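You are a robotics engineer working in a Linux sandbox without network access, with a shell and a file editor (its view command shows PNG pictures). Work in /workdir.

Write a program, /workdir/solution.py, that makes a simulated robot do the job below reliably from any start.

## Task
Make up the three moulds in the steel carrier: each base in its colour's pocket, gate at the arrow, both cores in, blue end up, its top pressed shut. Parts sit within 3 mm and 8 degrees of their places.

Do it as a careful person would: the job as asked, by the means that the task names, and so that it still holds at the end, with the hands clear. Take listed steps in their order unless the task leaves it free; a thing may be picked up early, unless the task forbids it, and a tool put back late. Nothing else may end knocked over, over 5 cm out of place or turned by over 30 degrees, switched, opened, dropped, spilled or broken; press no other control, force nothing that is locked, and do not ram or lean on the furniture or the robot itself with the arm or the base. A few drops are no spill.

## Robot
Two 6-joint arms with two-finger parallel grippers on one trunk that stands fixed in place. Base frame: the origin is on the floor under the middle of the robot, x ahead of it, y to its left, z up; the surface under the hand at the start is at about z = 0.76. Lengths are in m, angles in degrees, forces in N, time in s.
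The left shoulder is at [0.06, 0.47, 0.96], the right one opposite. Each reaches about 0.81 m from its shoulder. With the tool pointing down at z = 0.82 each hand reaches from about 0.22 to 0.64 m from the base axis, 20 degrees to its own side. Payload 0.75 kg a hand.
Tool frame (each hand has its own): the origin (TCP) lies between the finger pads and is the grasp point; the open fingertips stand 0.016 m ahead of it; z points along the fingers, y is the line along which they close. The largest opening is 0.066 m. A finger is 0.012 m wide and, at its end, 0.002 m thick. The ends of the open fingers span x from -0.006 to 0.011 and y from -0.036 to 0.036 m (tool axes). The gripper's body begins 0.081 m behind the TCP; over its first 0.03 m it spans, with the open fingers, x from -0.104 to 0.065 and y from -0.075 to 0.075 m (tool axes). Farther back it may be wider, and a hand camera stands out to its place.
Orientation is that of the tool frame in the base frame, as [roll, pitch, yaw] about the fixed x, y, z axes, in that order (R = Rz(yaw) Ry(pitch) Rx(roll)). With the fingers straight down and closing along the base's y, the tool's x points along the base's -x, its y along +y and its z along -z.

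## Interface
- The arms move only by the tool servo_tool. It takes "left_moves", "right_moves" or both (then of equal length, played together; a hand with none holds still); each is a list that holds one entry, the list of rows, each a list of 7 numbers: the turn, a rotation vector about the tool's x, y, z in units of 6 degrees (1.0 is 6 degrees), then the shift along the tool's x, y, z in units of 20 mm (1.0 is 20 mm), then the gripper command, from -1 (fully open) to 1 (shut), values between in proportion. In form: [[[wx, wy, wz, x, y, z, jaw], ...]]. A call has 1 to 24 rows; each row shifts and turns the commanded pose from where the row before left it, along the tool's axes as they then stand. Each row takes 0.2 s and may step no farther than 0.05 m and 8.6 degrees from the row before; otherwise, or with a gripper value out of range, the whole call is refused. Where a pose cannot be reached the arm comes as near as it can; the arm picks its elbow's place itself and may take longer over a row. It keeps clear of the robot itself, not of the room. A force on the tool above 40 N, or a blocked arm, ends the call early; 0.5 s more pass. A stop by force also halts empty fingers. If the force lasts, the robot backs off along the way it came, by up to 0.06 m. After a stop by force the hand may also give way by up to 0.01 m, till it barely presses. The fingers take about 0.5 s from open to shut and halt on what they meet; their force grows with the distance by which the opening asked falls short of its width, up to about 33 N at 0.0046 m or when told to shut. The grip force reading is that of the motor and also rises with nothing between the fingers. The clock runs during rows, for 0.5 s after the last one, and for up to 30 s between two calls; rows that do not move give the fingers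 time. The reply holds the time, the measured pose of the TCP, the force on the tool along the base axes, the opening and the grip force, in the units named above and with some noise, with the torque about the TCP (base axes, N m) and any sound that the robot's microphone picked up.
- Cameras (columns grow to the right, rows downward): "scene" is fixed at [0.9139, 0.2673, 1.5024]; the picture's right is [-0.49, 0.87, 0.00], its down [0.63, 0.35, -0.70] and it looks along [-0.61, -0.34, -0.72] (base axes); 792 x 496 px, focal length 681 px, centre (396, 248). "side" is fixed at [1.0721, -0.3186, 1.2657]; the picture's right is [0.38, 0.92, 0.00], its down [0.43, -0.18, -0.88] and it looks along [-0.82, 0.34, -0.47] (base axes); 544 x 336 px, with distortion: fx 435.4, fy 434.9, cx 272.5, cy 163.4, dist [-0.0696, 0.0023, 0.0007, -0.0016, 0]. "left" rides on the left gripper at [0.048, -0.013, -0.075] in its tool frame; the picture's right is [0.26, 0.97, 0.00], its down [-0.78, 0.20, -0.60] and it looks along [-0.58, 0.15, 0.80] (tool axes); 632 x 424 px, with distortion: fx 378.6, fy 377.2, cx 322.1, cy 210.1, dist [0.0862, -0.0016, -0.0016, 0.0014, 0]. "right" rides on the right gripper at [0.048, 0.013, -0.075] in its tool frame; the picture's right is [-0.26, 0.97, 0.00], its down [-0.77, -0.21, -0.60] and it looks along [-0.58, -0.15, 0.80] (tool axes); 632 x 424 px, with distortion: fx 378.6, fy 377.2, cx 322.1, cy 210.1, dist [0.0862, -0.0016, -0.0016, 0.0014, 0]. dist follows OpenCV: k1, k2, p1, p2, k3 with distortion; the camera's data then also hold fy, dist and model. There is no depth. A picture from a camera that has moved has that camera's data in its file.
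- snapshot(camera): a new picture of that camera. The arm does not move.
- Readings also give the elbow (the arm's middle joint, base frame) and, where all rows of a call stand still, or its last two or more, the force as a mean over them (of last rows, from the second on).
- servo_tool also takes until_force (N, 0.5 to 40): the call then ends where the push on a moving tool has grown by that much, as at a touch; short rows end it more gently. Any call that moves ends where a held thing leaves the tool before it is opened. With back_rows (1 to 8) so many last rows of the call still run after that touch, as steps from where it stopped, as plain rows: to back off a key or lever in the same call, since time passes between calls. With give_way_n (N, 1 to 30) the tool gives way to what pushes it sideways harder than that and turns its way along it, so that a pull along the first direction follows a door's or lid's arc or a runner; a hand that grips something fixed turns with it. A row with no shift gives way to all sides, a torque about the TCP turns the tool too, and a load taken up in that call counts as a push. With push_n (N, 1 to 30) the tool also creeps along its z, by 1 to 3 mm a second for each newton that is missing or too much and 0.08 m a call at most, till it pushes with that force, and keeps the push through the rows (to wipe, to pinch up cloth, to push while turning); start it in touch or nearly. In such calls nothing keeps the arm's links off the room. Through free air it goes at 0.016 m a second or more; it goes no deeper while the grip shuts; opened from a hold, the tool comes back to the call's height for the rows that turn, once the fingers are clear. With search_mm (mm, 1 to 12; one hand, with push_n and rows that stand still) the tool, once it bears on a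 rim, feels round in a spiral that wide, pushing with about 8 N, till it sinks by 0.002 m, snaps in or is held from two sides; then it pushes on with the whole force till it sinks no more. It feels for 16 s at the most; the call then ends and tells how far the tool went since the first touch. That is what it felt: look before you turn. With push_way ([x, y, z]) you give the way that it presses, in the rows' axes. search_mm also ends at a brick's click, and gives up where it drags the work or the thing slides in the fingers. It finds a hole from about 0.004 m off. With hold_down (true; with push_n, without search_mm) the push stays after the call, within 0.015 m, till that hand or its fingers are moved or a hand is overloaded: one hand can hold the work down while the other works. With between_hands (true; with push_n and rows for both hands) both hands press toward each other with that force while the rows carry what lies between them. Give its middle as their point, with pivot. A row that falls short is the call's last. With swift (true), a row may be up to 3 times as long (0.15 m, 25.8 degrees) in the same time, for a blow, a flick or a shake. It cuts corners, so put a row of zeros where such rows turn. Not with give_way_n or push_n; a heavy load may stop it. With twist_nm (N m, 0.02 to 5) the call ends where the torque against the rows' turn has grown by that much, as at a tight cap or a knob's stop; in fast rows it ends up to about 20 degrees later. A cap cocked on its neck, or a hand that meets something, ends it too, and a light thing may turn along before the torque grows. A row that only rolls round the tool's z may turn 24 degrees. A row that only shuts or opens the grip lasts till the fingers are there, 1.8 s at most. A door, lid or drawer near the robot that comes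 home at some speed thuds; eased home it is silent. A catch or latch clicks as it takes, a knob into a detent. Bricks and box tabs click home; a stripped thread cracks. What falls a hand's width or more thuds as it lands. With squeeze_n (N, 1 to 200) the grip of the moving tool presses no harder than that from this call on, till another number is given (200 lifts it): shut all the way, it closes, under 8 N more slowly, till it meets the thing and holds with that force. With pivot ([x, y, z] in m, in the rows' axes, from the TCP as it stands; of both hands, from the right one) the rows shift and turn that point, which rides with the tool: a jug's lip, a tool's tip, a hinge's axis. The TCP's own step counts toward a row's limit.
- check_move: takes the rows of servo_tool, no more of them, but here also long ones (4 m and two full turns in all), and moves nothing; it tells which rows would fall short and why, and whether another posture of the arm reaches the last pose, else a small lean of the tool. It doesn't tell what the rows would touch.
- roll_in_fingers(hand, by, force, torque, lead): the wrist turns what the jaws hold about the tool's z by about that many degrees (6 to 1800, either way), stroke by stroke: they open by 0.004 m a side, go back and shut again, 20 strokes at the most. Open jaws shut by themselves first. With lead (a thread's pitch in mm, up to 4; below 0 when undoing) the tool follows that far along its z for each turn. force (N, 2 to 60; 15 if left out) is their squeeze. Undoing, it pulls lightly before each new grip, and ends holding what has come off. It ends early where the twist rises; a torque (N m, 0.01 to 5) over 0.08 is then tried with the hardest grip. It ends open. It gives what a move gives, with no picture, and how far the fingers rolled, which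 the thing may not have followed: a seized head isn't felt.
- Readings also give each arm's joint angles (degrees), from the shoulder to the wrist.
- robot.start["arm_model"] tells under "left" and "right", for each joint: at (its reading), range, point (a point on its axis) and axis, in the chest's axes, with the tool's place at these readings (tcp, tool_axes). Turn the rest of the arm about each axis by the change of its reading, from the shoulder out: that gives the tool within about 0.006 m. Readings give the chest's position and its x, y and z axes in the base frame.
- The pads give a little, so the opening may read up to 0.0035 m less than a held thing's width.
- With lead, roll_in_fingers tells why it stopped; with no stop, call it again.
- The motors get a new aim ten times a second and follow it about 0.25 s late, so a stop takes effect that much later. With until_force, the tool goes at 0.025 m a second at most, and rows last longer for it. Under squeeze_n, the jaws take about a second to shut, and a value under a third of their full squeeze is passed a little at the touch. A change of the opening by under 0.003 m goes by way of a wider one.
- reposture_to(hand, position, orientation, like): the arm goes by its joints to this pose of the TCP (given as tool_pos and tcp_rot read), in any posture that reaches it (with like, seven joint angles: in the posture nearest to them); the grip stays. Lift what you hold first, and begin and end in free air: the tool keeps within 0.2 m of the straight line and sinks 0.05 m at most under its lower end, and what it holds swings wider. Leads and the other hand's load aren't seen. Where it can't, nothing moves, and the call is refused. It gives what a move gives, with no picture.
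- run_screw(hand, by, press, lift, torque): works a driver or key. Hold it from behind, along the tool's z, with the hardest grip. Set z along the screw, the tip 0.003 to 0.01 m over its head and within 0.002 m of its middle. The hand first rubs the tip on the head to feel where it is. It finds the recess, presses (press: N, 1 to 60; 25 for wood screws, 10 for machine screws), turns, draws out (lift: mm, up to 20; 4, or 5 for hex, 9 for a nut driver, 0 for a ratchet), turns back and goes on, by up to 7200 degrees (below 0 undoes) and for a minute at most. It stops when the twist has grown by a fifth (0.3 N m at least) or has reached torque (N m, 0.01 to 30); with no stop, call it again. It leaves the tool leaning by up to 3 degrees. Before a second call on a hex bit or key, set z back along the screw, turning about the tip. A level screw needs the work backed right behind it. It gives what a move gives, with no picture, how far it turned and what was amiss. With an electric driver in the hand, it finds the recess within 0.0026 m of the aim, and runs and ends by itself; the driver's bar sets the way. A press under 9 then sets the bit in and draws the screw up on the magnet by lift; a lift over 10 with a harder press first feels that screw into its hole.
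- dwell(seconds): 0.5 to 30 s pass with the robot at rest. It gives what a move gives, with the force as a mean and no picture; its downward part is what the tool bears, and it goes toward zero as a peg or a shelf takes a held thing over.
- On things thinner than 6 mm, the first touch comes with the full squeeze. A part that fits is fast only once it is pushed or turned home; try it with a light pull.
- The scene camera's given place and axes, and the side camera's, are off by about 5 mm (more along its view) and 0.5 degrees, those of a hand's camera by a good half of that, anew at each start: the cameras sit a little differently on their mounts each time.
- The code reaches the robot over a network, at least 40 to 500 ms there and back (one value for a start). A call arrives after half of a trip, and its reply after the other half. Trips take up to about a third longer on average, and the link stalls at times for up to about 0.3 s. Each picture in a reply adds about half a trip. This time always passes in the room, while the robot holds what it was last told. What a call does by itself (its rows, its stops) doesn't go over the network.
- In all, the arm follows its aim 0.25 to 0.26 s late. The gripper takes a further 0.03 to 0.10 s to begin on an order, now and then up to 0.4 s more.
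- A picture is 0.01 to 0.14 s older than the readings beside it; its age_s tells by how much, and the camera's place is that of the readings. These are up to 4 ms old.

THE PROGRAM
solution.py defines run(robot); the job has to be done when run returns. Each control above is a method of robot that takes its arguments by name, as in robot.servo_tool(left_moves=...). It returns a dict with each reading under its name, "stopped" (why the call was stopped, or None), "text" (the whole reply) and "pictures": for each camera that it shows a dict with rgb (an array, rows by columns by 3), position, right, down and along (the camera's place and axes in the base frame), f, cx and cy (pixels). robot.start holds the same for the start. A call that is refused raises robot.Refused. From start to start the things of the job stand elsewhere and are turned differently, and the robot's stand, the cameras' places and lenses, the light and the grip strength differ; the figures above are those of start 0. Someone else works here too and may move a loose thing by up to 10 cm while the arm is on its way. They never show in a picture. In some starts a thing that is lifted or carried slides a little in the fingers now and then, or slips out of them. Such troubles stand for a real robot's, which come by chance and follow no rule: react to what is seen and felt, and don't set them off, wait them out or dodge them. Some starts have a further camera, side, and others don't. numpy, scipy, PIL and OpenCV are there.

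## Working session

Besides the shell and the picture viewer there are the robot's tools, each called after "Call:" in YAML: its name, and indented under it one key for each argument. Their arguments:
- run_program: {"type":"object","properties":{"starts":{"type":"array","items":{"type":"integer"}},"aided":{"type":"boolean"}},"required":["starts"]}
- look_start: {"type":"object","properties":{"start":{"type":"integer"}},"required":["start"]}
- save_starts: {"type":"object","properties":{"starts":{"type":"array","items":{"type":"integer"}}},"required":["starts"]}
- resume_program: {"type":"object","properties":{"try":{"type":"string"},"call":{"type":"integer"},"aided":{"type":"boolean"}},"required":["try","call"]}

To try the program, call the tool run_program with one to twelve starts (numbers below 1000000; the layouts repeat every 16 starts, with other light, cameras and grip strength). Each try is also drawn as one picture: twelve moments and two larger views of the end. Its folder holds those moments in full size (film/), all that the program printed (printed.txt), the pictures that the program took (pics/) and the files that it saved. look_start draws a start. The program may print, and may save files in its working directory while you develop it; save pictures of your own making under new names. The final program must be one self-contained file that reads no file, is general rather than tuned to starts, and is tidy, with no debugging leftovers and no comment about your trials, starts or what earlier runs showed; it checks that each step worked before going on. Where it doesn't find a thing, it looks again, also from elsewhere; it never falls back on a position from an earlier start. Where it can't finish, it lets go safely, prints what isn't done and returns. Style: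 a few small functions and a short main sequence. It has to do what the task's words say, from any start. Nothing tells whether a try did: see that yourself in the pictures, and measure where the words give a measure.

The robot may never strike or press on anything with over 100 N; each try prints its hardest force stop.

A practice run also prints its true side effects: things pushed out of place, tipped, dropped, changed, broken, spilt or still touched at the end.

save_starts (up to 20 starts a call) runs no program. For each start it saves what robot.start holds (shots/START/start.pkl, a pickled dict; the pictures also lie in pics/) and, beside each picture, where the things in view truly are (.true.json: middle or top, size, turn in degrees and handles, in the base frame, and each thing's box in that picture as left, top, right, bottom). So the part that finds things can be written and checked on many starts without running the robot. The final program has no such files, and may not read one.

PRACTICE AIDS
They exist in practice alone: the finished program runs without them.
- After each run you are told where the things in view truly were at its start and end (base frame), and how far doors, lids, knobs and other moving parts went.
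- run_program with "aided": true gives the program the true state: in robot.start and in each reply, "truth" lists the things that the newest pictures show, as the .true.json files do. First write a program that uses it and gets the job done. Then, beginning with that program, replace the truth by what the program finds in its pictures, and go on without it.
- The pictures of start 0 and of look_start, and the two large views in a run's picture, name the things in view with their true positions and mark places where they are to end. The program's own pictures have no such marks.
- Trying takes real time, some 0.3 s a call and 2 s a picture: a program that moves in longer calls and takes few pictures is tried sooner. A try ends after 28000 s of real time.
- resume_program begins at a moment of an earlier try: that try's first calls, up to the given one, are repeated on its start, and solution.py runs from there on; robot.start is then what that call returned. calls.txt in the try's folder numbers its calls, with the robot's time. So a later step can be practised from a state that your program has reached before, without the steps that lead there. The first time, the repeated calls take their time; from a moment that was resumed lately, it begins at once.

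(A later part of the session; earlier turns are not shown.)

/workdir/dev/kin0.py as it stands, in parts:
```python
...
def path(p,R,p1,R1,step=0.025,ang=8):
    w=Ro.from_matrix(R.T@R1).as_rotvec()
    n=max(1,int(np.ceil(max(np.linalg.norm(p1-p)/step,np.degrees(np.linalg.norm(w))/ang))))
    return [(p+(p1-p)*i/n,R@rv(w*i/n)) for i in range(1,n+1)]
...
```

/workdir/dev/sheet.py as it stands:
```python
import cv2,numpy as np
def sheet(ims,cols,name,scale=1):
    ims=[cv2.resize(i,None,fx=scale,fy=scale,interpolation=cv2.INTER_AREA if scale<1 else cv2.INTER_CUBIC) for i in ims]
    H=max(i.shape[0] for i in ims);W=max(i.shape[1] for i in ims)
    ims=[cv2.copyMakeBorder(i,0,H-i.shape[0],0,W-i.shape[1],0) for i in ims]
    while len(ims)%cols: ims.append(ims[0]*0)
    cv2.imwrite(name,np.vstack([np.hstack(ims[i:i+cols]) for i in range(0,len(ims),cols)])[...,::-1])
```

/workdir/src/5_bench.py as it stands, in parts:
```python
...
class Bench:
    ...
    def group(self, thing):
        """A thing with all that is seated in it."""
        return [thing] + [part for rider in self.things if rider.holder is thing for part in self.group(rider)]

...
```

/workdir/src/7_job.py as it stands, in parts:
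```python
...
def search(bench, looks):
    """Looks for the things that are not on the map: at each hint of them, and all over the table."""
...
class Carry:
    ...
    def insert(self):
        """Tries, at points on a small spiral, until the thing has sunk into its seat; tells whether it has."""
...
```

View /workdir/v/z.png

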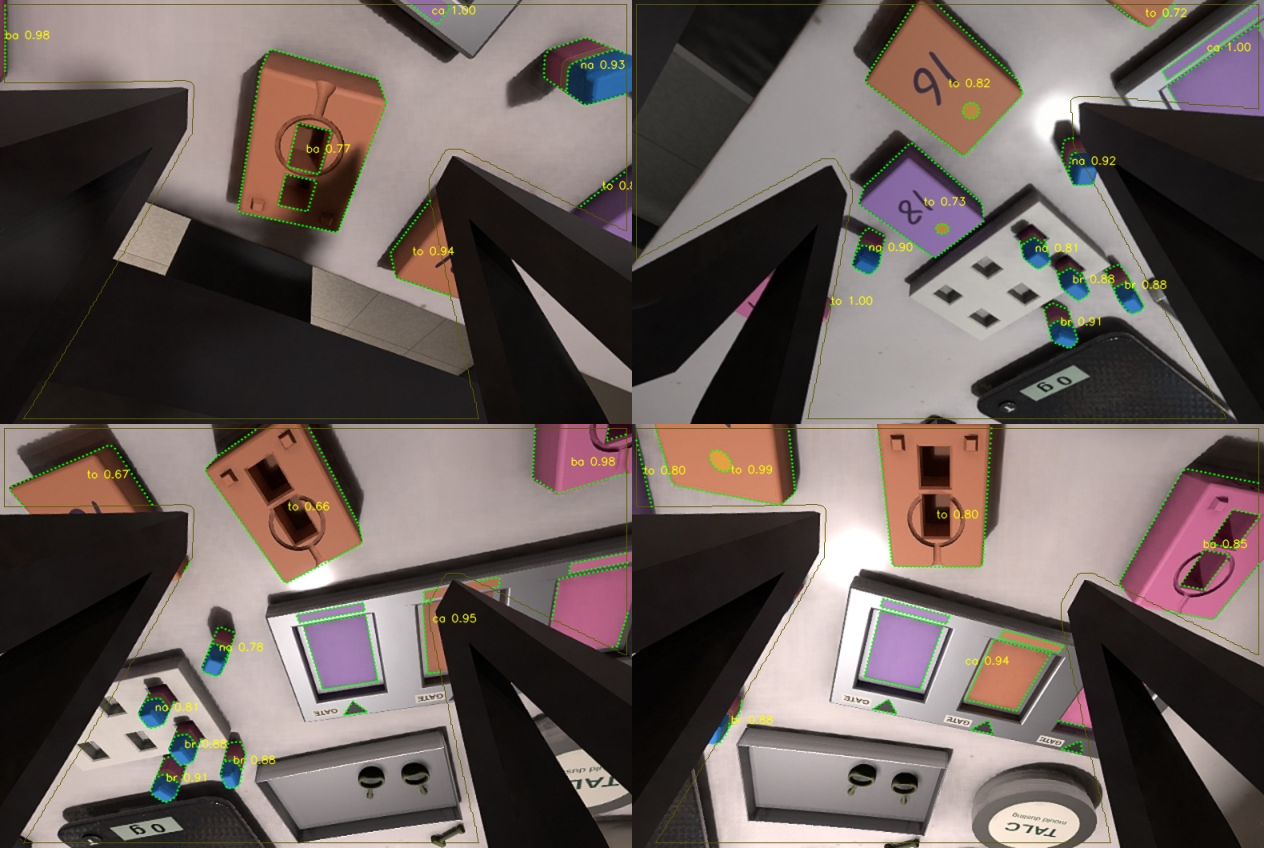

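```bash
cd /workdir; grep -E ' MOVE |miss|NOT|LOST' runs/012_start28/log.txt | sed -E 's/ +/ /g; s/TRUE //' | awk '$1<=560' | cut -c1-135 | head -75
```

```text
 85 MOVE left base/br [ 324.1 109.2 12.7] y157 t0 s0.94 -> steel [ 447.7 178.2] cost 1.76 tilt 0 0 w46 q [-35. -40. 73. -4. 59. -33.] c
 109 miss [ 0. -1.1 -109.8 -123.9 -69.6 24.8] tilt 0 yaw 157.0 z 44 rel [-127. -71.] est [-128.5 -68.3] z 42.8
 116 miss [-0.4 -0.1 -0. 2.1 -2. 51. ] tilt 1 yaw -93.0 z 71 rel [-2. -1.] est [-2.2 -0.8] z 70.7
 122 miss [-0.6 0. 0.1 0.5 1.1 12.6] tilt 1 yaw -93.0 z 32 rel [-4. 2.] est [-3.9 2.2] z 31.2
 124 miss [ 0.4 -0.2 -0.5 -0.3 -1.3 9.5] tilt 1 yaw -93.0 z 29 rel [-5. -1.] est [-4.7 -0.3] z 28.5
 129 miss [-0. -0.4 -0.3 2.6 -1.4 11.8] tilt 1 yaw -93.0 z 31 rel [-2. -1.] est [-1.8 -0.4] z 30.6
 130 miss [-0.3 0. 0.4 0.1 -0.1 10.7] tilt 1 yaw -93.0 z 30 rel [-4. 1.] est [-4.2 1. ] z 29.5
 134 miss [ 0.8 -0.7 -0.2 0.2 -1.6 0.8] tilt 0 yaw -93.0 z 21 rel [-4. 0.] est [-4.4 -0.6] z 20.1
 138 MOVE left base/pi [ 332.5 194.8 12.7] y-83 t0 s0.97 -> steel [ 451. 251.] cost 1.76 tilt 0 1 w46 q [-28. -46. 83. -3. 55. -27.] cp
 153 miss [ -0.8 -0.8 9.7 -117.9 -56.8 19.1] tilt 0 yaw -83.0 z 42 rel [-118. 15.] est [-117.9 17.2] z 40.4
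 156 miss [ 0.8 -0.3 0.1 -0.5 -2.9 52.2] tilt 1 yaw -92.0 z 73 rel [-1. 70.] est [-0.3 71. ] z 72.2
 162 miss [ 0.2 -0. 0.1 -1. -0. 13. ] tilt 1 yaw -92.0 z 32 rel [-1. 72.] est [-0.9 74. ] z 31.8
 167 miss [ 0.1 0. -0.1 -1.3 -1.6 10.2] tilt 1 yaw -92.0 z 29 rel [-1. 71.] est [-1.3 72.5] z 28.3
 171 miss [-0.2 -0. -0.1 -0.1 -0.6 11.1] tilt 1 yaw -92.0 z 30 rel [ 0. 72.] est [-0.1 73.6] z 28.9
 172 miss [-0.1 -0.7 -0.1 -0.7 -2.5 10.3] tilt 0 yaw -92.0 z 28 rel [-1. 69.] est [-0.9 71.6] z 27.6
 178 miss [-0.1 -0.3 -0.1 0.3 -0.6 10.9] tilt 1 yaw -92.0 z 29 rel [ 1. 71.] est [ 0.4 73.5] z 28.3
 181 miss [ 0.2 0.1 -0. -0.2 0. 10.3] tilt 1 yaw -92.0 z 29 rel [ 0. 72.] est [-0.1 74.1] z 27.9
 182 miss [-0.1 -0.3 -0.1 0.8 0.5 9.5] tilt 1 yaw -92.0 z 28 rel [ 1. 72.] est [ 0.7 74.6] z 27.1
 188 miss [-0.2 -0.1 -0.1 0.6 -1.7 11.9] tilt 1 yaw -92.0 z 30 rel [ 1. 70.] est [ 0.6 72.5] z 29.2
 193 miss [ 0.2 0.1 -0. -0.1 -0.9 12. ] tilt 1 yaw -92.0 z 30 rel [ 0. 71.] est [-0.1 73.1] z 29.3
 196 miss [-0.3 -0.7 -0.5 0.7 -1.4 10.3] tilt 0 yaw -93.0 z 28 rel [ 1. 70.] est [ 0.6 72.7] z 27.6
 201 miss [ 0.1 -0.3 -0.1 0.2 0.9 9.6] tilt 1 yaw -92.0 z 28 rel [ 1. 73.] est [ 0.2 75. ] z 26.8
 203 miss [-0.2 -0.2 0.1 0.7 0.5 9.8] tilt 1 yaw -92.0 z 28 rel [ 1. 72.] est [ 0.8 74.7] z 27.1
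 208 miss [-0.1 -0. 0.1 -0.7 -0.5 10.9] tilt 1 yaw -92.0 z 29 rel [ 0. 71.] est [-0.6 73.7] z 28.3
 209 miss [-0.3 -0.7 -0. 1. -0.9 10.1] tilt 1 yaw -92.0 z 28 rel [ 1. 71.] est [ 1. 73.3] z 27.5
 211 miss [-0.1 -0.1 0.1 0.9 -0.7 10.7] tilt 1 yaw -92.0 z 29 rel [ 1. 71.] est [ 1. 73.4] z 28.2
 212 miss [-0.2 -0.7 0.4 2.2 -1.4 10.4] tilt 0 yaw -92.0 z 28 rel [ 2. 71.] est [ 2.1 72.7] z 27.9
 214 miss [ 0.1 -0.4 0.2 0.8 0.6 11.4] tilt 0 yaw -92.0 z 30 rel [ 1. 73.] est [ 0.8 74.7] z 29.3
 220 miss [ 0.1 -0.1 -0.1 0.6 2.1 9.9] tilt 1 yaw -92.0 z 28 rel [ 1. 74.] est [ 0.6 76.2] z 27.8
 225 miss [-0. -0.1 0.2 -0.7 0.4 10.8] tilt 1 yaw -92.0 z 29 rel [-1. 73.] est [-0.7 74.5] z 28.6
 226 miss [ 0.1 -0.2 0.1 -0.1 0.8 10.1] tilt 1 yaw -92.0 z 29 rel [ 0. 73.] est [-0.1 74.9] z 28.2
 230 miss [ 0.1 -0.7 -0.2 0.3 1.7 1.5] tilt 0 yaw -93.0 z 20 rel [ 0. 74.] est [ 0.2 75.8] z 19.5
 234 MOVE left base/pu [ 345.7 276.1 12. ] y-77 t1 s0.95 -> steel [ 442.7 103.4] cost 1.78 tilt 1 0 w46 q [-42. -33. 59. -5. 66. 140.] 
 255 miss [ -0.3 -0.2 15.7 -96. 171.4 21.8] tilt 0 yaw -77.0 z 44 rel [-106. 96.] est [-104.6 96.9] z 42.0
 259 miss [-0.2 0.1 -0.5 -3.4 3.1 47.6] tilt 1 yaw -93.0 z 71 rel [ -8. -75.] est [-11.1 -71.5] z 70.3
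 260 miss [ 0.8 0.4 -0.8 -1. -0.3 10.9] tilt 1 yaw -92.0 z 34 rel [ -6. -78.] est [ -8.1 -75.1] z 33.4
 263 miss [-0.2 0.1 0.6 0.7 -1.1 10.9] tilt 0 yaw -92.0 z 34 rel [ -4. -78.] est [ -7. -75.5] z 33.0
 266 miss [-0.3 -0. -0.2 0.1 -0.5 11.7] tilt 0 yaw -92.0 z 34 rel [ -5. -78.] est [ -7.5 -74.9] z 33.7
 269 miss [-0.1 -0.3 0.4 1.4 -1.8 6.2] tilt 0 yaw -92.0 z 28 rel [ -4. -79.] est [ -6.2 -76.3] z 28.2
 271 miss [-0.1 -0.1 -0.3 -0.8 -0.3 11.3] tilt 0 yaw -92.0 z 33 rel [ -6. -77.] est [ -8.2 -74.8] z 33.2
 274 miss [-0.1 -0.2 0. -0.8 -0.5 5.9] tilt 0 yaw -92.0 z 28 rel [ -6. -78.] est [ -8.2 -75. ] z 27.8
 275 miss [-0.4 -0.3 0.4 1.5 -2.8 6.6] tilt 1 yaw -91.0 z 29 rel [ -4. -80.] est [ -5.9 -77.2] z 28.5
 279 miss [-0.2 0.1 -0.2 -0. -1. 11. ] tilt 0 yaw -92.0 z 33 rel [ -5. -78.] est [ -7.3 -75.5] z 32.8
 281 miss [-0.2 -0.4 0.6 1.1 -1.7 6.1] tilt 0 yaw -91.0 z 28 rel [ -4. -79.] est [ -6.3 -76.2] z 28.0
 287 miss [-0.3 0. 0.1 0.1 -0.3 11. ] tilt 0 yaw -92.0 z 33 rel [ -5. -78.] est [ -7.5 -74.8] z 32.8
 290 miss [-0.1 0.1 -0.3 -0.1 -0.3 10.1] tilt 0 yaw -92.0 z 32 rel [ -5. -77.] est [ -7.2 -74.9] z 31.9
 295 miss [-0. 0.2 -0. 0.4 -0. 9.2] tilt 0 yaw -92.0 z 31 rel [ -4. -77.] est [ -6.7 -74.6] z 31.0
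 298 miss [-0.3 -0.5 0.1 2.2 -2.1 6.2] tilt 1 yaw -92.0 z 28 rel [ -3. -79.] est [ -5. -76.6] z 28.0
 302 miss [-0.1 -0.1 -0.1 -1.4 -1.3 11.7] tilt 0 yaw -92.0 z 34 rel [ -6. -78.] est [ -8.6 -75.9] z 33.5
 305 miss [ 0.1 0. 0.3 -0.7 -0.6 11.3] tilt 0 yaw -92.0 z 33 rel [ -6. -78.] est [ -8.3 -75.1] z 33.0
 307 miss [-0.5 -0.4 0.1 0.4 -2.1 6.6] tilt 1 yaw -92.0 z 29 rel [ -5. -79.] est [ -7.2 -76.5] z 28.3
 313 miss [-0.1 -0.3 -0.1 1.1 -2.5 12.3] tilt 0 yaw -92.0 z 34 rel [ -4. -79.] est [ -6.5 -77. ] z 34.0
 317 miss [-0.3 0. -0.3 1.1 -0.9 12.1] tilt 0 yaw -92.0 z 34 rel [ -4. -78.] est [ -6.3 -75.4] z 34.0
 320 miss [-0.1 -0.2 0.3 1.6 -1.8 6.3] tilt 0 yaw -92.0 z 29 rel [ -4. -79.] est [ -5.8 -76.3] z 28.1
 323 miss [ 0.1 -0.2 0.1 -0.4 0.9 10.5] tilt 0 yaw -92.0 z 33 rel [ -6. -76.] est [ -7.9 -73.6] z 32.4
 326 miss [-0.2 -0. 0.1 -0.6 0.6 6.4] tilt 1 yaw -92.0 z 29 rel [ -6. -77.] est [ -8. -73.9] z 28.3
 331 miss [ 0.1 -0. -0.1 -0.9 -2.5 10.4] tilt 0 yaw -92.0 z 32 rel [ -6. -80.] est [ -8.3 -77. ] z 32.3
 334 miss [ 0. -0.2 -0.1 -0.8 -2.2 11.7] tilt 0 yaw -92.0 z 34 rel [ -6. -79.] est [ -8.2 -76.7] z 33.6
 336 miss [-0.1 -0.1 0. -0.7 -1.9 12.2] tilt 0 yaw -92.0 z 34 rel [ -6. -79.] est [ -8.2 -76.4] z 34.0
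 338 miss [-0.5 -0.4 0.1 1.1 -3.2 6.6] tilt 1 yaw -92.0 z 29 rel [ -4. -80.] est [ -6.4 -77.6] z 28.5
 343 miss [-0.2 0.2 -0.5 0.1 -0.2 10.8] tilt 0 yaw -92.0 z 33 rel [ -5. -77.] est [ -7.1 -74.7] z 32.7
 348 miss [-0.2 0.1 -0. 0.4 -0.4 10.6] tilt 0 yaw -92.0 z 33 rel [ -4. -78.] est [ -6.7 -74.9] z 32.5
 353 miss [ 0. -0.1 0.3 2.9 -0.6 12.7] tilt 0 yaw -91.0 z 34 rel [ -3. -77.] est [ -4.5 -75.1] z 33.3
 359 miss [ 0.3 0.1 0.2 0.3 0.7 8.4] tilt 0 yaw -92.0 z 29 rel [ -6. -76.] est [ -7. -73.9] z 28.9
 360 miss [ 0.2 0.2 0.1 -0. 0.4 7.7] tilt 0 yaw -92.0 z 29 rel [ -6. -76.] est [ -7.4 -74.2] z 28.3
 366 miss [-0.1 -0.1 0.1 -1.8 0.4 10.4] tilt 0 yaw -92.0 z 32 rel [ -7. -76.] est [ -9.2 -74.1] z 31.5
 368 miss [-0.2 -0.4 0. -0.2 -1.3 6.7] tilt 0 yaw -92.0 z 28 rel [ -6. -78.] est [ -7.7 -75.8] z 27.8
 368 NOTE set_down instead
 375 miss [-0.7 -0.4 -0.1 1.4 -1. 59.8] tilt 1 yaw 1.0 z 74
 377 miss [ 0.3 0. -0.2 1. 0.2 11.5] tilt 1 yaw 1.0 z 26
 384 NOT PLACED base/pu [ 347.3 120.4 12.9] y-0 t0 s0.92 [ -0.9 -0.9 93.1 -12.1 -97.4 -4.7] tilt 0 yaw 0.0 z 14 rel [-104. -59.] est [-
 384 MOVE left base/pu [ 347.3 120.4 12.9] y-0 t0 s0.92 -> steel [ 443.8 102.4] cost 1.47 tilt 0 1 w46 q [-42. -31. 56. -4. 67. -41.] c
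 407 miss [ -1.1 -0.6 93.5 -97.6 15.8 26.6] tilt 0 yaw 1.0 z 46 rel [-104. -61.] est [-104.9 -59.5] z 44.7
 414 miss [-1.4 -0.8 -0.3 -0. 2.2 54.4] tilt 1 yaw -93.0 z 72 rel [ -6. -76.] est [ -7.1 -73.2] z 71.7
 420 miss [ 0.7 -0.4 2.9 3.1 -5. 13.7] tilt 2 yaw -93.0 z 29 rel [ -6. -81.] est [ -7.9 -80.4] z 29.4
```

```bash
cd /workdir; grep -E ' look ' runs/012_start28/log.txt | awk '$1>=150 && $1<=285' | cut -c1-100 | sed -E 's/ +/ /g' | head -40; sed -n 1,4p runs/012_start28/log.txt | cut -c1-200; grep -A2 calib runs/012_start28/log.txt | cut -c1-200
```

```text
 153 look 33 
 156 look 34 cast 0.94[ 0.9 0.2 0.1]
 162 look 35 cast 0.90[ 0.2 -0.7 -1.3]
 167 look 36 cast 0.91[-0.1 0.1 -0.7]
 171 look 37 cast 0.91[ 0.2 -0.5 -0.2]
 172 look 38 cast 0.86[ 0.4 -0. -0.6]
 178 look 39 cast 0.92[-0.2 -0.3 0.1]
 181 look 40 cast 0.89[ 0.2 0.3 0.2]
 182 look 41 
 188 look 42 cast 0.91[-0.2 -0.1 -0.3]
 193 look 43 cast 0.91[ 0. -0.5 0. ]
 196 look 44 cast 0.93[ 0.1 0.4 -0. ]
 201 look 45 
 203 look 46 
 208 look 47 cast 0.93[-0.1 -0.2 0.1]
 209 look 48 cast 0.91[ 0.4 0.4 0. ]
 211 look 49 cast 0.92[-0.4 -0.1 0.1]
 212 look 50 cast 0.91[ 0.3 0.1 0. ]
 214 look 51 cast 0.90[-0.4 -0.1 0.3]
 220 look 52 
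 225 look 53 cast 0.89[-0.1 0.2 -0. ]
 226 look 54 cast 0.91[-0.1 -0.1 0.2]
 230 look 55 
 234 look 56 cast 0.88[-1. 0.9 2.1] bapi 0.93[-0.4 1. 2.1]
 243 look 57 cast 0.94[ 0.2 1.1 -0.7] bapu 0.94[-0. -0.8 0.7]
 246 look 58 bapu 0.91[ 0.2 -0.1 0. ]
 255 look 59 
 259 look 60 cast 0.89[ 1.7 -3.5 2.4]
 260 look 61 cast 0.86[-0.1 -0.2 -0.9]
 263 look 62 cast 0.83[ 0.1 0.6 -0.4]
 266 look 63 cast 0.86[-0.3 -0.3 -0.1]
 269 look 64 
 271 look 65 cast 0.86[-0. 0.4 -0.1]
 274 look 66 
 275 look 67 
 279 look 68 
 281 look 69 
   5     go l z225.8 err [-1.1  1.3 -1.2] 0.3 F [-4.4  3.1 -2.8] w66.1 
   8     go l z236.1 err [-1.6  0.3  0. ] 0.1 F [-6.1  6.1 -2.9] w66.1 
  11     go l z213.4 err [ 0.7 -0.   0. ] 0.3 F [-5.6  5.9 -1.1] w66.1 
  15     go l z215.1 err [ 0.2 -2.2  0.4] 0.3 F [ 6.6 -4.3 -0.1] w66.1 
  85 calib [22, 11] med [ 0.5  0.3  0.3  0.3  0.3  0.5] out 0
  85    left 0.99 [-2.   0.1 -0.5  4.5 -1.4 -0.4 -0.3 -0.1  0.1  0.   0.5 -0.  -2.  -0.1  1.4 -0.3 -0.4 -1.6]
  85    right 0.99 [-1.6  0.6 -0.3  2.1  1.8  1.8  0.3 -0.9  0.4  0.3  0.   0.   0.4 -4.2 -1.3  0.3  0.4  0.9]
```

```bash
cd /workdir; python3 - <<'E'
import sys;sys.path.insert(0,'dev')
from sheet import *
r=lambda f:cv2.imread(f)[...,::-1]
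sheet([r('runs/012_start28/o/%03d.jpg'%i) for i in (34,40,60,65)],2,'v/z.png',0.95)
E
```

```text
(no output)
```

View /workdir/v/z.png

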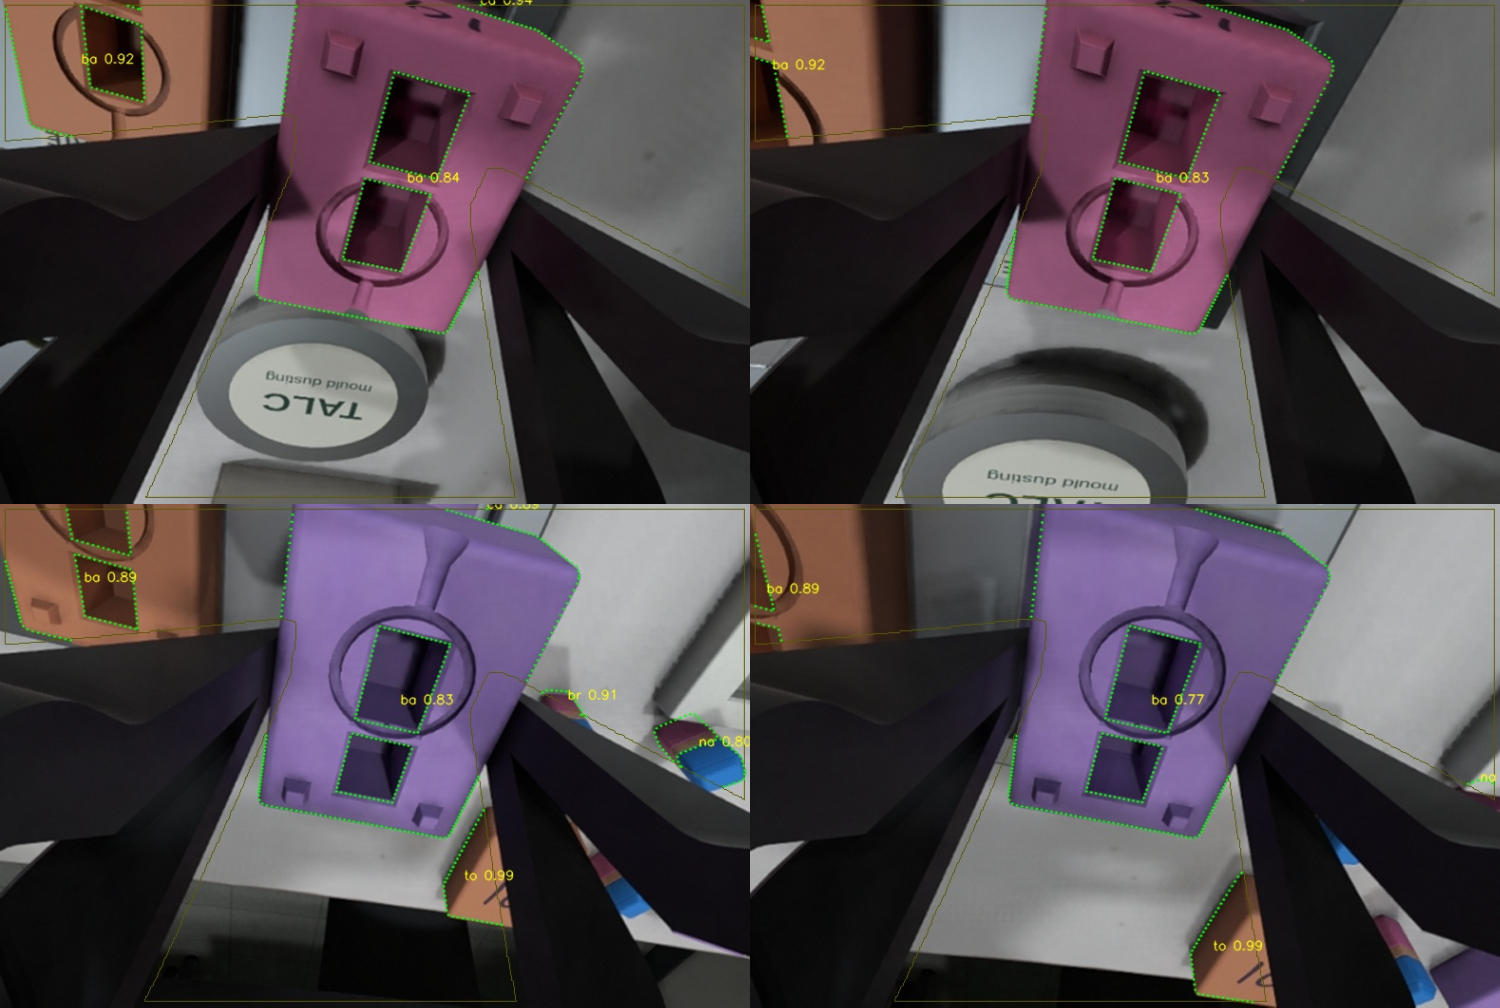

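```bash
cd /workdir; cat > dev/acc.py <<'E'
import glob,re,sys,collections,numpy as np
np.set_printoptions(precision=2,suppress=True)
for pat in sys.argv[1:]:
  H=collections.defaultdict(list)
  for f in sorted(glob.glob('/workdir/runs/'+pat+'*/log.txt')):
    cur=None;prev='';n=0
    for l in open(f):
        if ' MOVE ' in l and 'NO MOVE' not in l:
            m=re.match(r'\s*(\d+) MOVE (\w+) (\S+) .*-> (\w+)',l); cur=(m.group(3)[:2].replace('na','co').replace('br','co'),m.group(2)[0]) if m.group(4)!='spot' else None; n=0; t0=m.group(1)
        if ' go ' in l: prev=l
        if cur and ' miss ' in l and ' rel ' in l and 'contact' not in prev:
            v=[[float(x) for x in b.split()] for b in re.findall(r'\[(.*?)\]',l)]
            if abs(v[0][3])<3 and abs(v[0][4])<3 and v[0][5]<25 and n<2:
                n+=1; H[cur].append([*(np.array(v[2])-v[1]),float(l.split()[-1])-float(re.search(r' z (\S+) rel',l).group(1))])
  for k,v in sorted(H.items()):
    v=np.array(v); print(pat,k,len(v),'mean',v.mean(0),'sd',v.std(0),'lat pct',np.percentile(np.linalg.norm(v[:,:2],axis=1),[50,90,100]))
E
python3 dev/acc.py 011 012; grep -E ' MOVE |miss|NOT|LOST| look ' runs/012_start37/log.txt | sed -E 's/ +/ /g; s/TRUE //' | grep -A200 'MOVE left broad' | grep -B14 -m1 -A4 ' 1[89]\.[0-9]\] ' | cut -c1-135 | tail -22; df -h /workdir | tail -1
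```

```text
011 ('ba', 'l') 49 mean [-0.1  -0.07 -1.12] sd [0.63 0.58 0.7 ] lat pct [0.81 1.4  1.58]
011 ('ba', 'r') 2 mean [-1.3  -0.85 -0.7 ] sd [0.2  0.05 0.1 ] lat pct [1.56 1.67 1.7 ]
011 ('co', 'l') 65 mean [0.1  0.22 0.46] sd [0.72 0.66 0.81] lat pct [0.76 1.6  2.  ]
011 ('co', 'r') 21 mean [-0.24  0.5   0.91] sd [0.65 0.8  0.81] lat pct [1.06 1.7  1.82]
011 ('to', 'l') 37 mean [0.02 0.43 0.46] sd [1.37 1.5  0.56] lat pct [1.65 2.85 5.86]
011 ('to', 'r') 20 mean [-0.28  0.15  0.56] sd [1.18 0.56 0.44] lat pct [1.2  1.9  2.42]
012 ('ba', 'l') 57 mean [-0.44  0.49 -0.96] sd [0.96 1.15 0.57] lat pct [1.17 2.53 4.19]
012 ('co', 'l') 77 mean [0.05 0.12 0.62] sd [0.57 0.81 1.22] lat pct [0.61 1.32 3.92]
012 ('co', 'r') 21 mean [0.3  0.12 0.36] sd [0.54 0.54 0.83] lat pct [0.86 1.13 1.2 ]
012 ('to', 'l') 39 mean [0.02 0.16 0.55] sd [0.72 1.   0.64] lat pct [0.76 2.18 3.1 ]
012 ('to', 'r') 7 mean [ 0.03 -0.54  0.11] sd [0.89 0.98 0.87] lat pct [1.51 1.84 1.92]
 628 MOVE left broad/bl [ 357.6 4.8 16.3] y90 t0 s0.87 -> pink [ 468.9 112. ] cost 1.16 tilt 10 10 w12 q [-44. -36. 61. 10. 57. -36.] c
 644 look 112 cast 0.65[-3.6 -1.4 2.3] brbl 0.78[ 0. 0.4 -0.9]
 646 look 113 brbl 0.90[-0.2 -0.3 0.5]
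 655 look 114 
 655 miss [ -0.6 0. 7.2 -113.4 -108.2 12.9] tilt 1 yaw 90.0 z 43 rel [-108. -109.] est [-103.5 -107.4] z 43.8
 659 look 115 cast 0.90[ 3.3 1.6 -2.2] bapi 0.95[ 4.3 1.7 -2.7] nabl 0.93[ 4. 2. -3.2]
 659 miss [-0.4 2.2 0.7 -4.7 0. 57.5] tilt 0 yaw 83.0 z 86 rel [ 5. 1.] est [ 5.5 0.5] z 86.1
 662 look 116 cast 0.84[ 0.3 -0.1 -0.1] bapi 0.87[-0.1 -0.1 -0.1] nabl 0.98[-0. 0. -0.1]
 662 miss [ 0.3 -0.2 0.4 0.4 0.2 21.3] tilt 2 yaw 83.0 z 50 rel [ 9. 1.] est [ 9.9 0.6] z 49.7
 665 look 117 cast 0.85[ 0.4 -0.3 -0.3] bapi 0.84[ 0.7 -0.4 0. ] nabl 0.95[ 0.8 -0.4 -0.1]
 665 miss [-0.3 -0.5 -0.1 1.2 -1.1 19.1] tilt 2 yaw 82.0 z 48 rel [10. -1.] est [10.7 -0.7] z 47.6
 668 look 118 cast 0.85[-0.2 -0. -0.1] bapi 0.88[-0.2 -0.1 -0. ] nabl 0.91[-0.3 -0.1 -0.1]
 668 miss [-0. -0. 0. 0.6 0.4 21.6] tilt 2 yaw 82.0 z 50 rel [ 10. 1.] est [ 10.2 0.8] z 50.0
 669 look 119 cast 0.87[-0.1 0.1 0.1] bapi 0.89[-0.1 0.1 0.1] nabl 0.96[-0.1 0.2 0.1]
 669 miss [ 0. -0.1 -0. 0. 0.2 22. ] tilt 2 yaw 82.0 z 50 rel [ 9. 1.] est [ 9.6 0.6] z 50.4
/dev/vda        252G  4.5G   77G   6% /
```

```bash
cd /workdir; for s in 28 30 39; do grep -B9 'NOT PICKED' runs/012_start$s/log.txt | grep -vE 'MOVE|PLACED|NEW' | sed -E 's/ +/ /g' | cut -c1-110 | awk '/identify/{p=1} p{print} /NOT PICKED/{p=0; print "--"}' | tail -22; done | head -70; for s in 28 30 34; do grep -B2 -A3 'NOT PLACED' runs/012_start$s/log.txt | grep -E 'look|NOT P|NEW' | grep -v base/pu | sed -E 's/ +/ /g' | cut -c1-190; done
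```

```text
 880 go l z49.4 err [ 0.4 -1.1 2.9] 0.2 F [ 2.5 -2.8 1.6] w21.6 contact
 882 go l z46.2 err [-0.8 -1.3 1.6] 0.4 F [ 2.7 -3.3 2.4] w21.6 contact
 883 go l z41.8 err [ 0.8 -0.9 5.5] 0.4 F [ 0.3 -1.4 2. ] w21.6 contact
 884 go l z77.4 err [ 1.7 0.8 -1.6] 0.4 F [-0.1 0.8 -3.4] w21.6 
 884 NOT PICKED
--
1026 identify broad/bl [377.6 -32. 17.5] y-150 t0 s0.91 sunk 
1028 go l z58.7 err [-0.3 0.5 -0.3] 0.6 F [-7.2 9.8 0.3] w21.0 
1028 look 219 brbl 0.93[ 0.1 -0.2 0. ]
1030 go l z52.3 err [ 4.4 -2.8 7.3] 1.0 F [ 6.4 -9.2 -0.6] w21.0 contact
1031 go l z89.6 err [-1. 1.2 -5.7] 0.9 F [-0.3 1.2 -3.7] w21.0 
1031 NOT PICKED
--
1083 identify broad/bl [477.2 -29.4 19.6] y89 t0 s0.87 sunk 
1084 go r z61.0 err [ 1.9 -0.4 1.6] 0.3 F [-2.3 -1.6 2. ] w22.0 
1084 look 230 brbl 0.86[-0.1 0.5 0. ]
1086 go r z58.0 err [ 0.2 -0.4 -4.3] 0.2 F [10.1 12.3 -1.7] w22.0 
1087 go r z47.7 err [ 0.2 1.1 3.1] 0.5 F [ 2.4 3. 1.8] w22.0 contact
1088 go r z44.8 err [ 2. 1.1 4.8] 0.6 F [-3.2 -3.3 0.9] w22.0 contact
1089 go r z79.6 err [-0.3 0.3 -1.7] 0.4 F [-1.9 -1.4 -3.9] w22.0 
1089 NOT PICKED
--
 758 identify top/pu [361.3 -98.6 11.2] y5 t1 s1.00 
 760 go l z45.5 err [-1.2 0.9 -2. ] 0.1 F [ 8.1 -14.6 -1.6] w56.1 
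 760 look 144 topu 0.94[-0.6 0.3 -0.5]
 761 go l z37.4 err [ 1.4 -1.3 4.6] 0.7 F [-2.7 3.7 2.5] w56.1 contact
 763 go l z72.0 err [-1.1 1.6 -0.5] 0.6 F [ 0.8 -2.3 -2.3] w56.1 
 763 NOT PICKED
--
 876 identify top/pu [311.9 -90.1 9.5] y-89 t0 s1.00 
 879 go l z43.4 err [ 0.1 -1.6 2.4] 0.2 F [ 5.2 -15.2 -2.3] w56.0 
 879 look 142 topu 0.99[ 0.3 -1.3 0.3]
 881 go l z37.9 err [ 1.6 -0.9 5.4] 0.6 F [ 3.9 -13.5 -1.6] w56.0 contact
 883 go l z73.3 err [ 0.3 -1.9 3.4] 0.4 F [ 0.5 -0.3 -4.4] w56.0 
 883 NOT PICKED
--
 384 look 95 cast 0.94[ 0.5 -1.7 -1.1] bapu 0.92[-0.1 -1.1 -0.6]
 645 look 153 cast 0.95[ 0.2 -0.3 0.1] bapu 0.81[ 0.1 -0.5 -0.3]
 693 look 162 cast 0.63[ 0.5 1.5 -1.7] bapu 0.83[ 1.2 0.9 -4.3]
 702 look 163 cast 0.56[-1.5 0.2 1.2]
 770 look 175 cast 0.82[-0.3 -0.1 0.4] bapi 0.79[-0.3 -0.1 0.6] brbl 0.00[-0.3 -0.1 0.6]
 770 NOT PLACED broad/bl [ 458.3 231.1 29.1] y80 t1 s0.00 in pink [ 0.3 0. 179.7 -0.7 -1.4 -2.5] TRUE tilt 0 yaw -99.0 z 30 rel [ 6. -1.] est [ 4.6 -0.2] z 29.1
 679 look 132 cast 0.79[-0.6 0.4 1.9] bapu 0.78[ 0.1 0.2 1. ] nabl 0.79[ 0.3 0.2 1. ] brbl 0.00[ 0.1 0.2 1. ]
 679 NOT PLACED broad/bl [ 466.2 67.3 29.2] y92 t1 s0.00 in purple [ -1.1 -0.3 -179.3 -0. 0.2 -2. ] TRUE tilt 0 yaw -88.0 z 30 rel [ 6. -1.] est [ 6.3 0. ] z 29.2
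 356 look 78 cast 0.67[-0.4 -0.1 -0.3] bapu 0.61[ 0.3 -0.4 0.4] nabl 0.35[ 0.3 -0.4 0.4]
 356 NOT PLACED narrow/bl [ 431.3 170.3 32.6] y-96 t2 s0.35 in purple [ 0.4 -2.3 -178.6 0.1 3.7 1.2] TRUE tilt 0 yaw -97.0 z 30 rel [14. -1.] est [10.8 -1.4] z 32.6
 740 look 165 cast 0.80[-0.3 0. 0.2] babr 0.81[-0.8 -0.1 0.3] brbl 0.82[-0.3 -0. 0.4] nabl 0.00[-0.8 -0. 0.3]
 740 NOT PLACED narrow/bl [ 428. 95.7 29.4] y84 t0 s0.00 in brown [-0.3 -0.4 0.7 -0.5 -0.8 -1.3] TRUE tilt 0 yaw 85.0 z 30 rel [15. -2.] est [15.6 -2.5] z 29.4
 745 look 166 cast 0.72[-0.1 0. -0.5] babr 0.73[-0. -0.1 -0.9] brbl 0.93[ 0.1 -0.5 -0.8]
```

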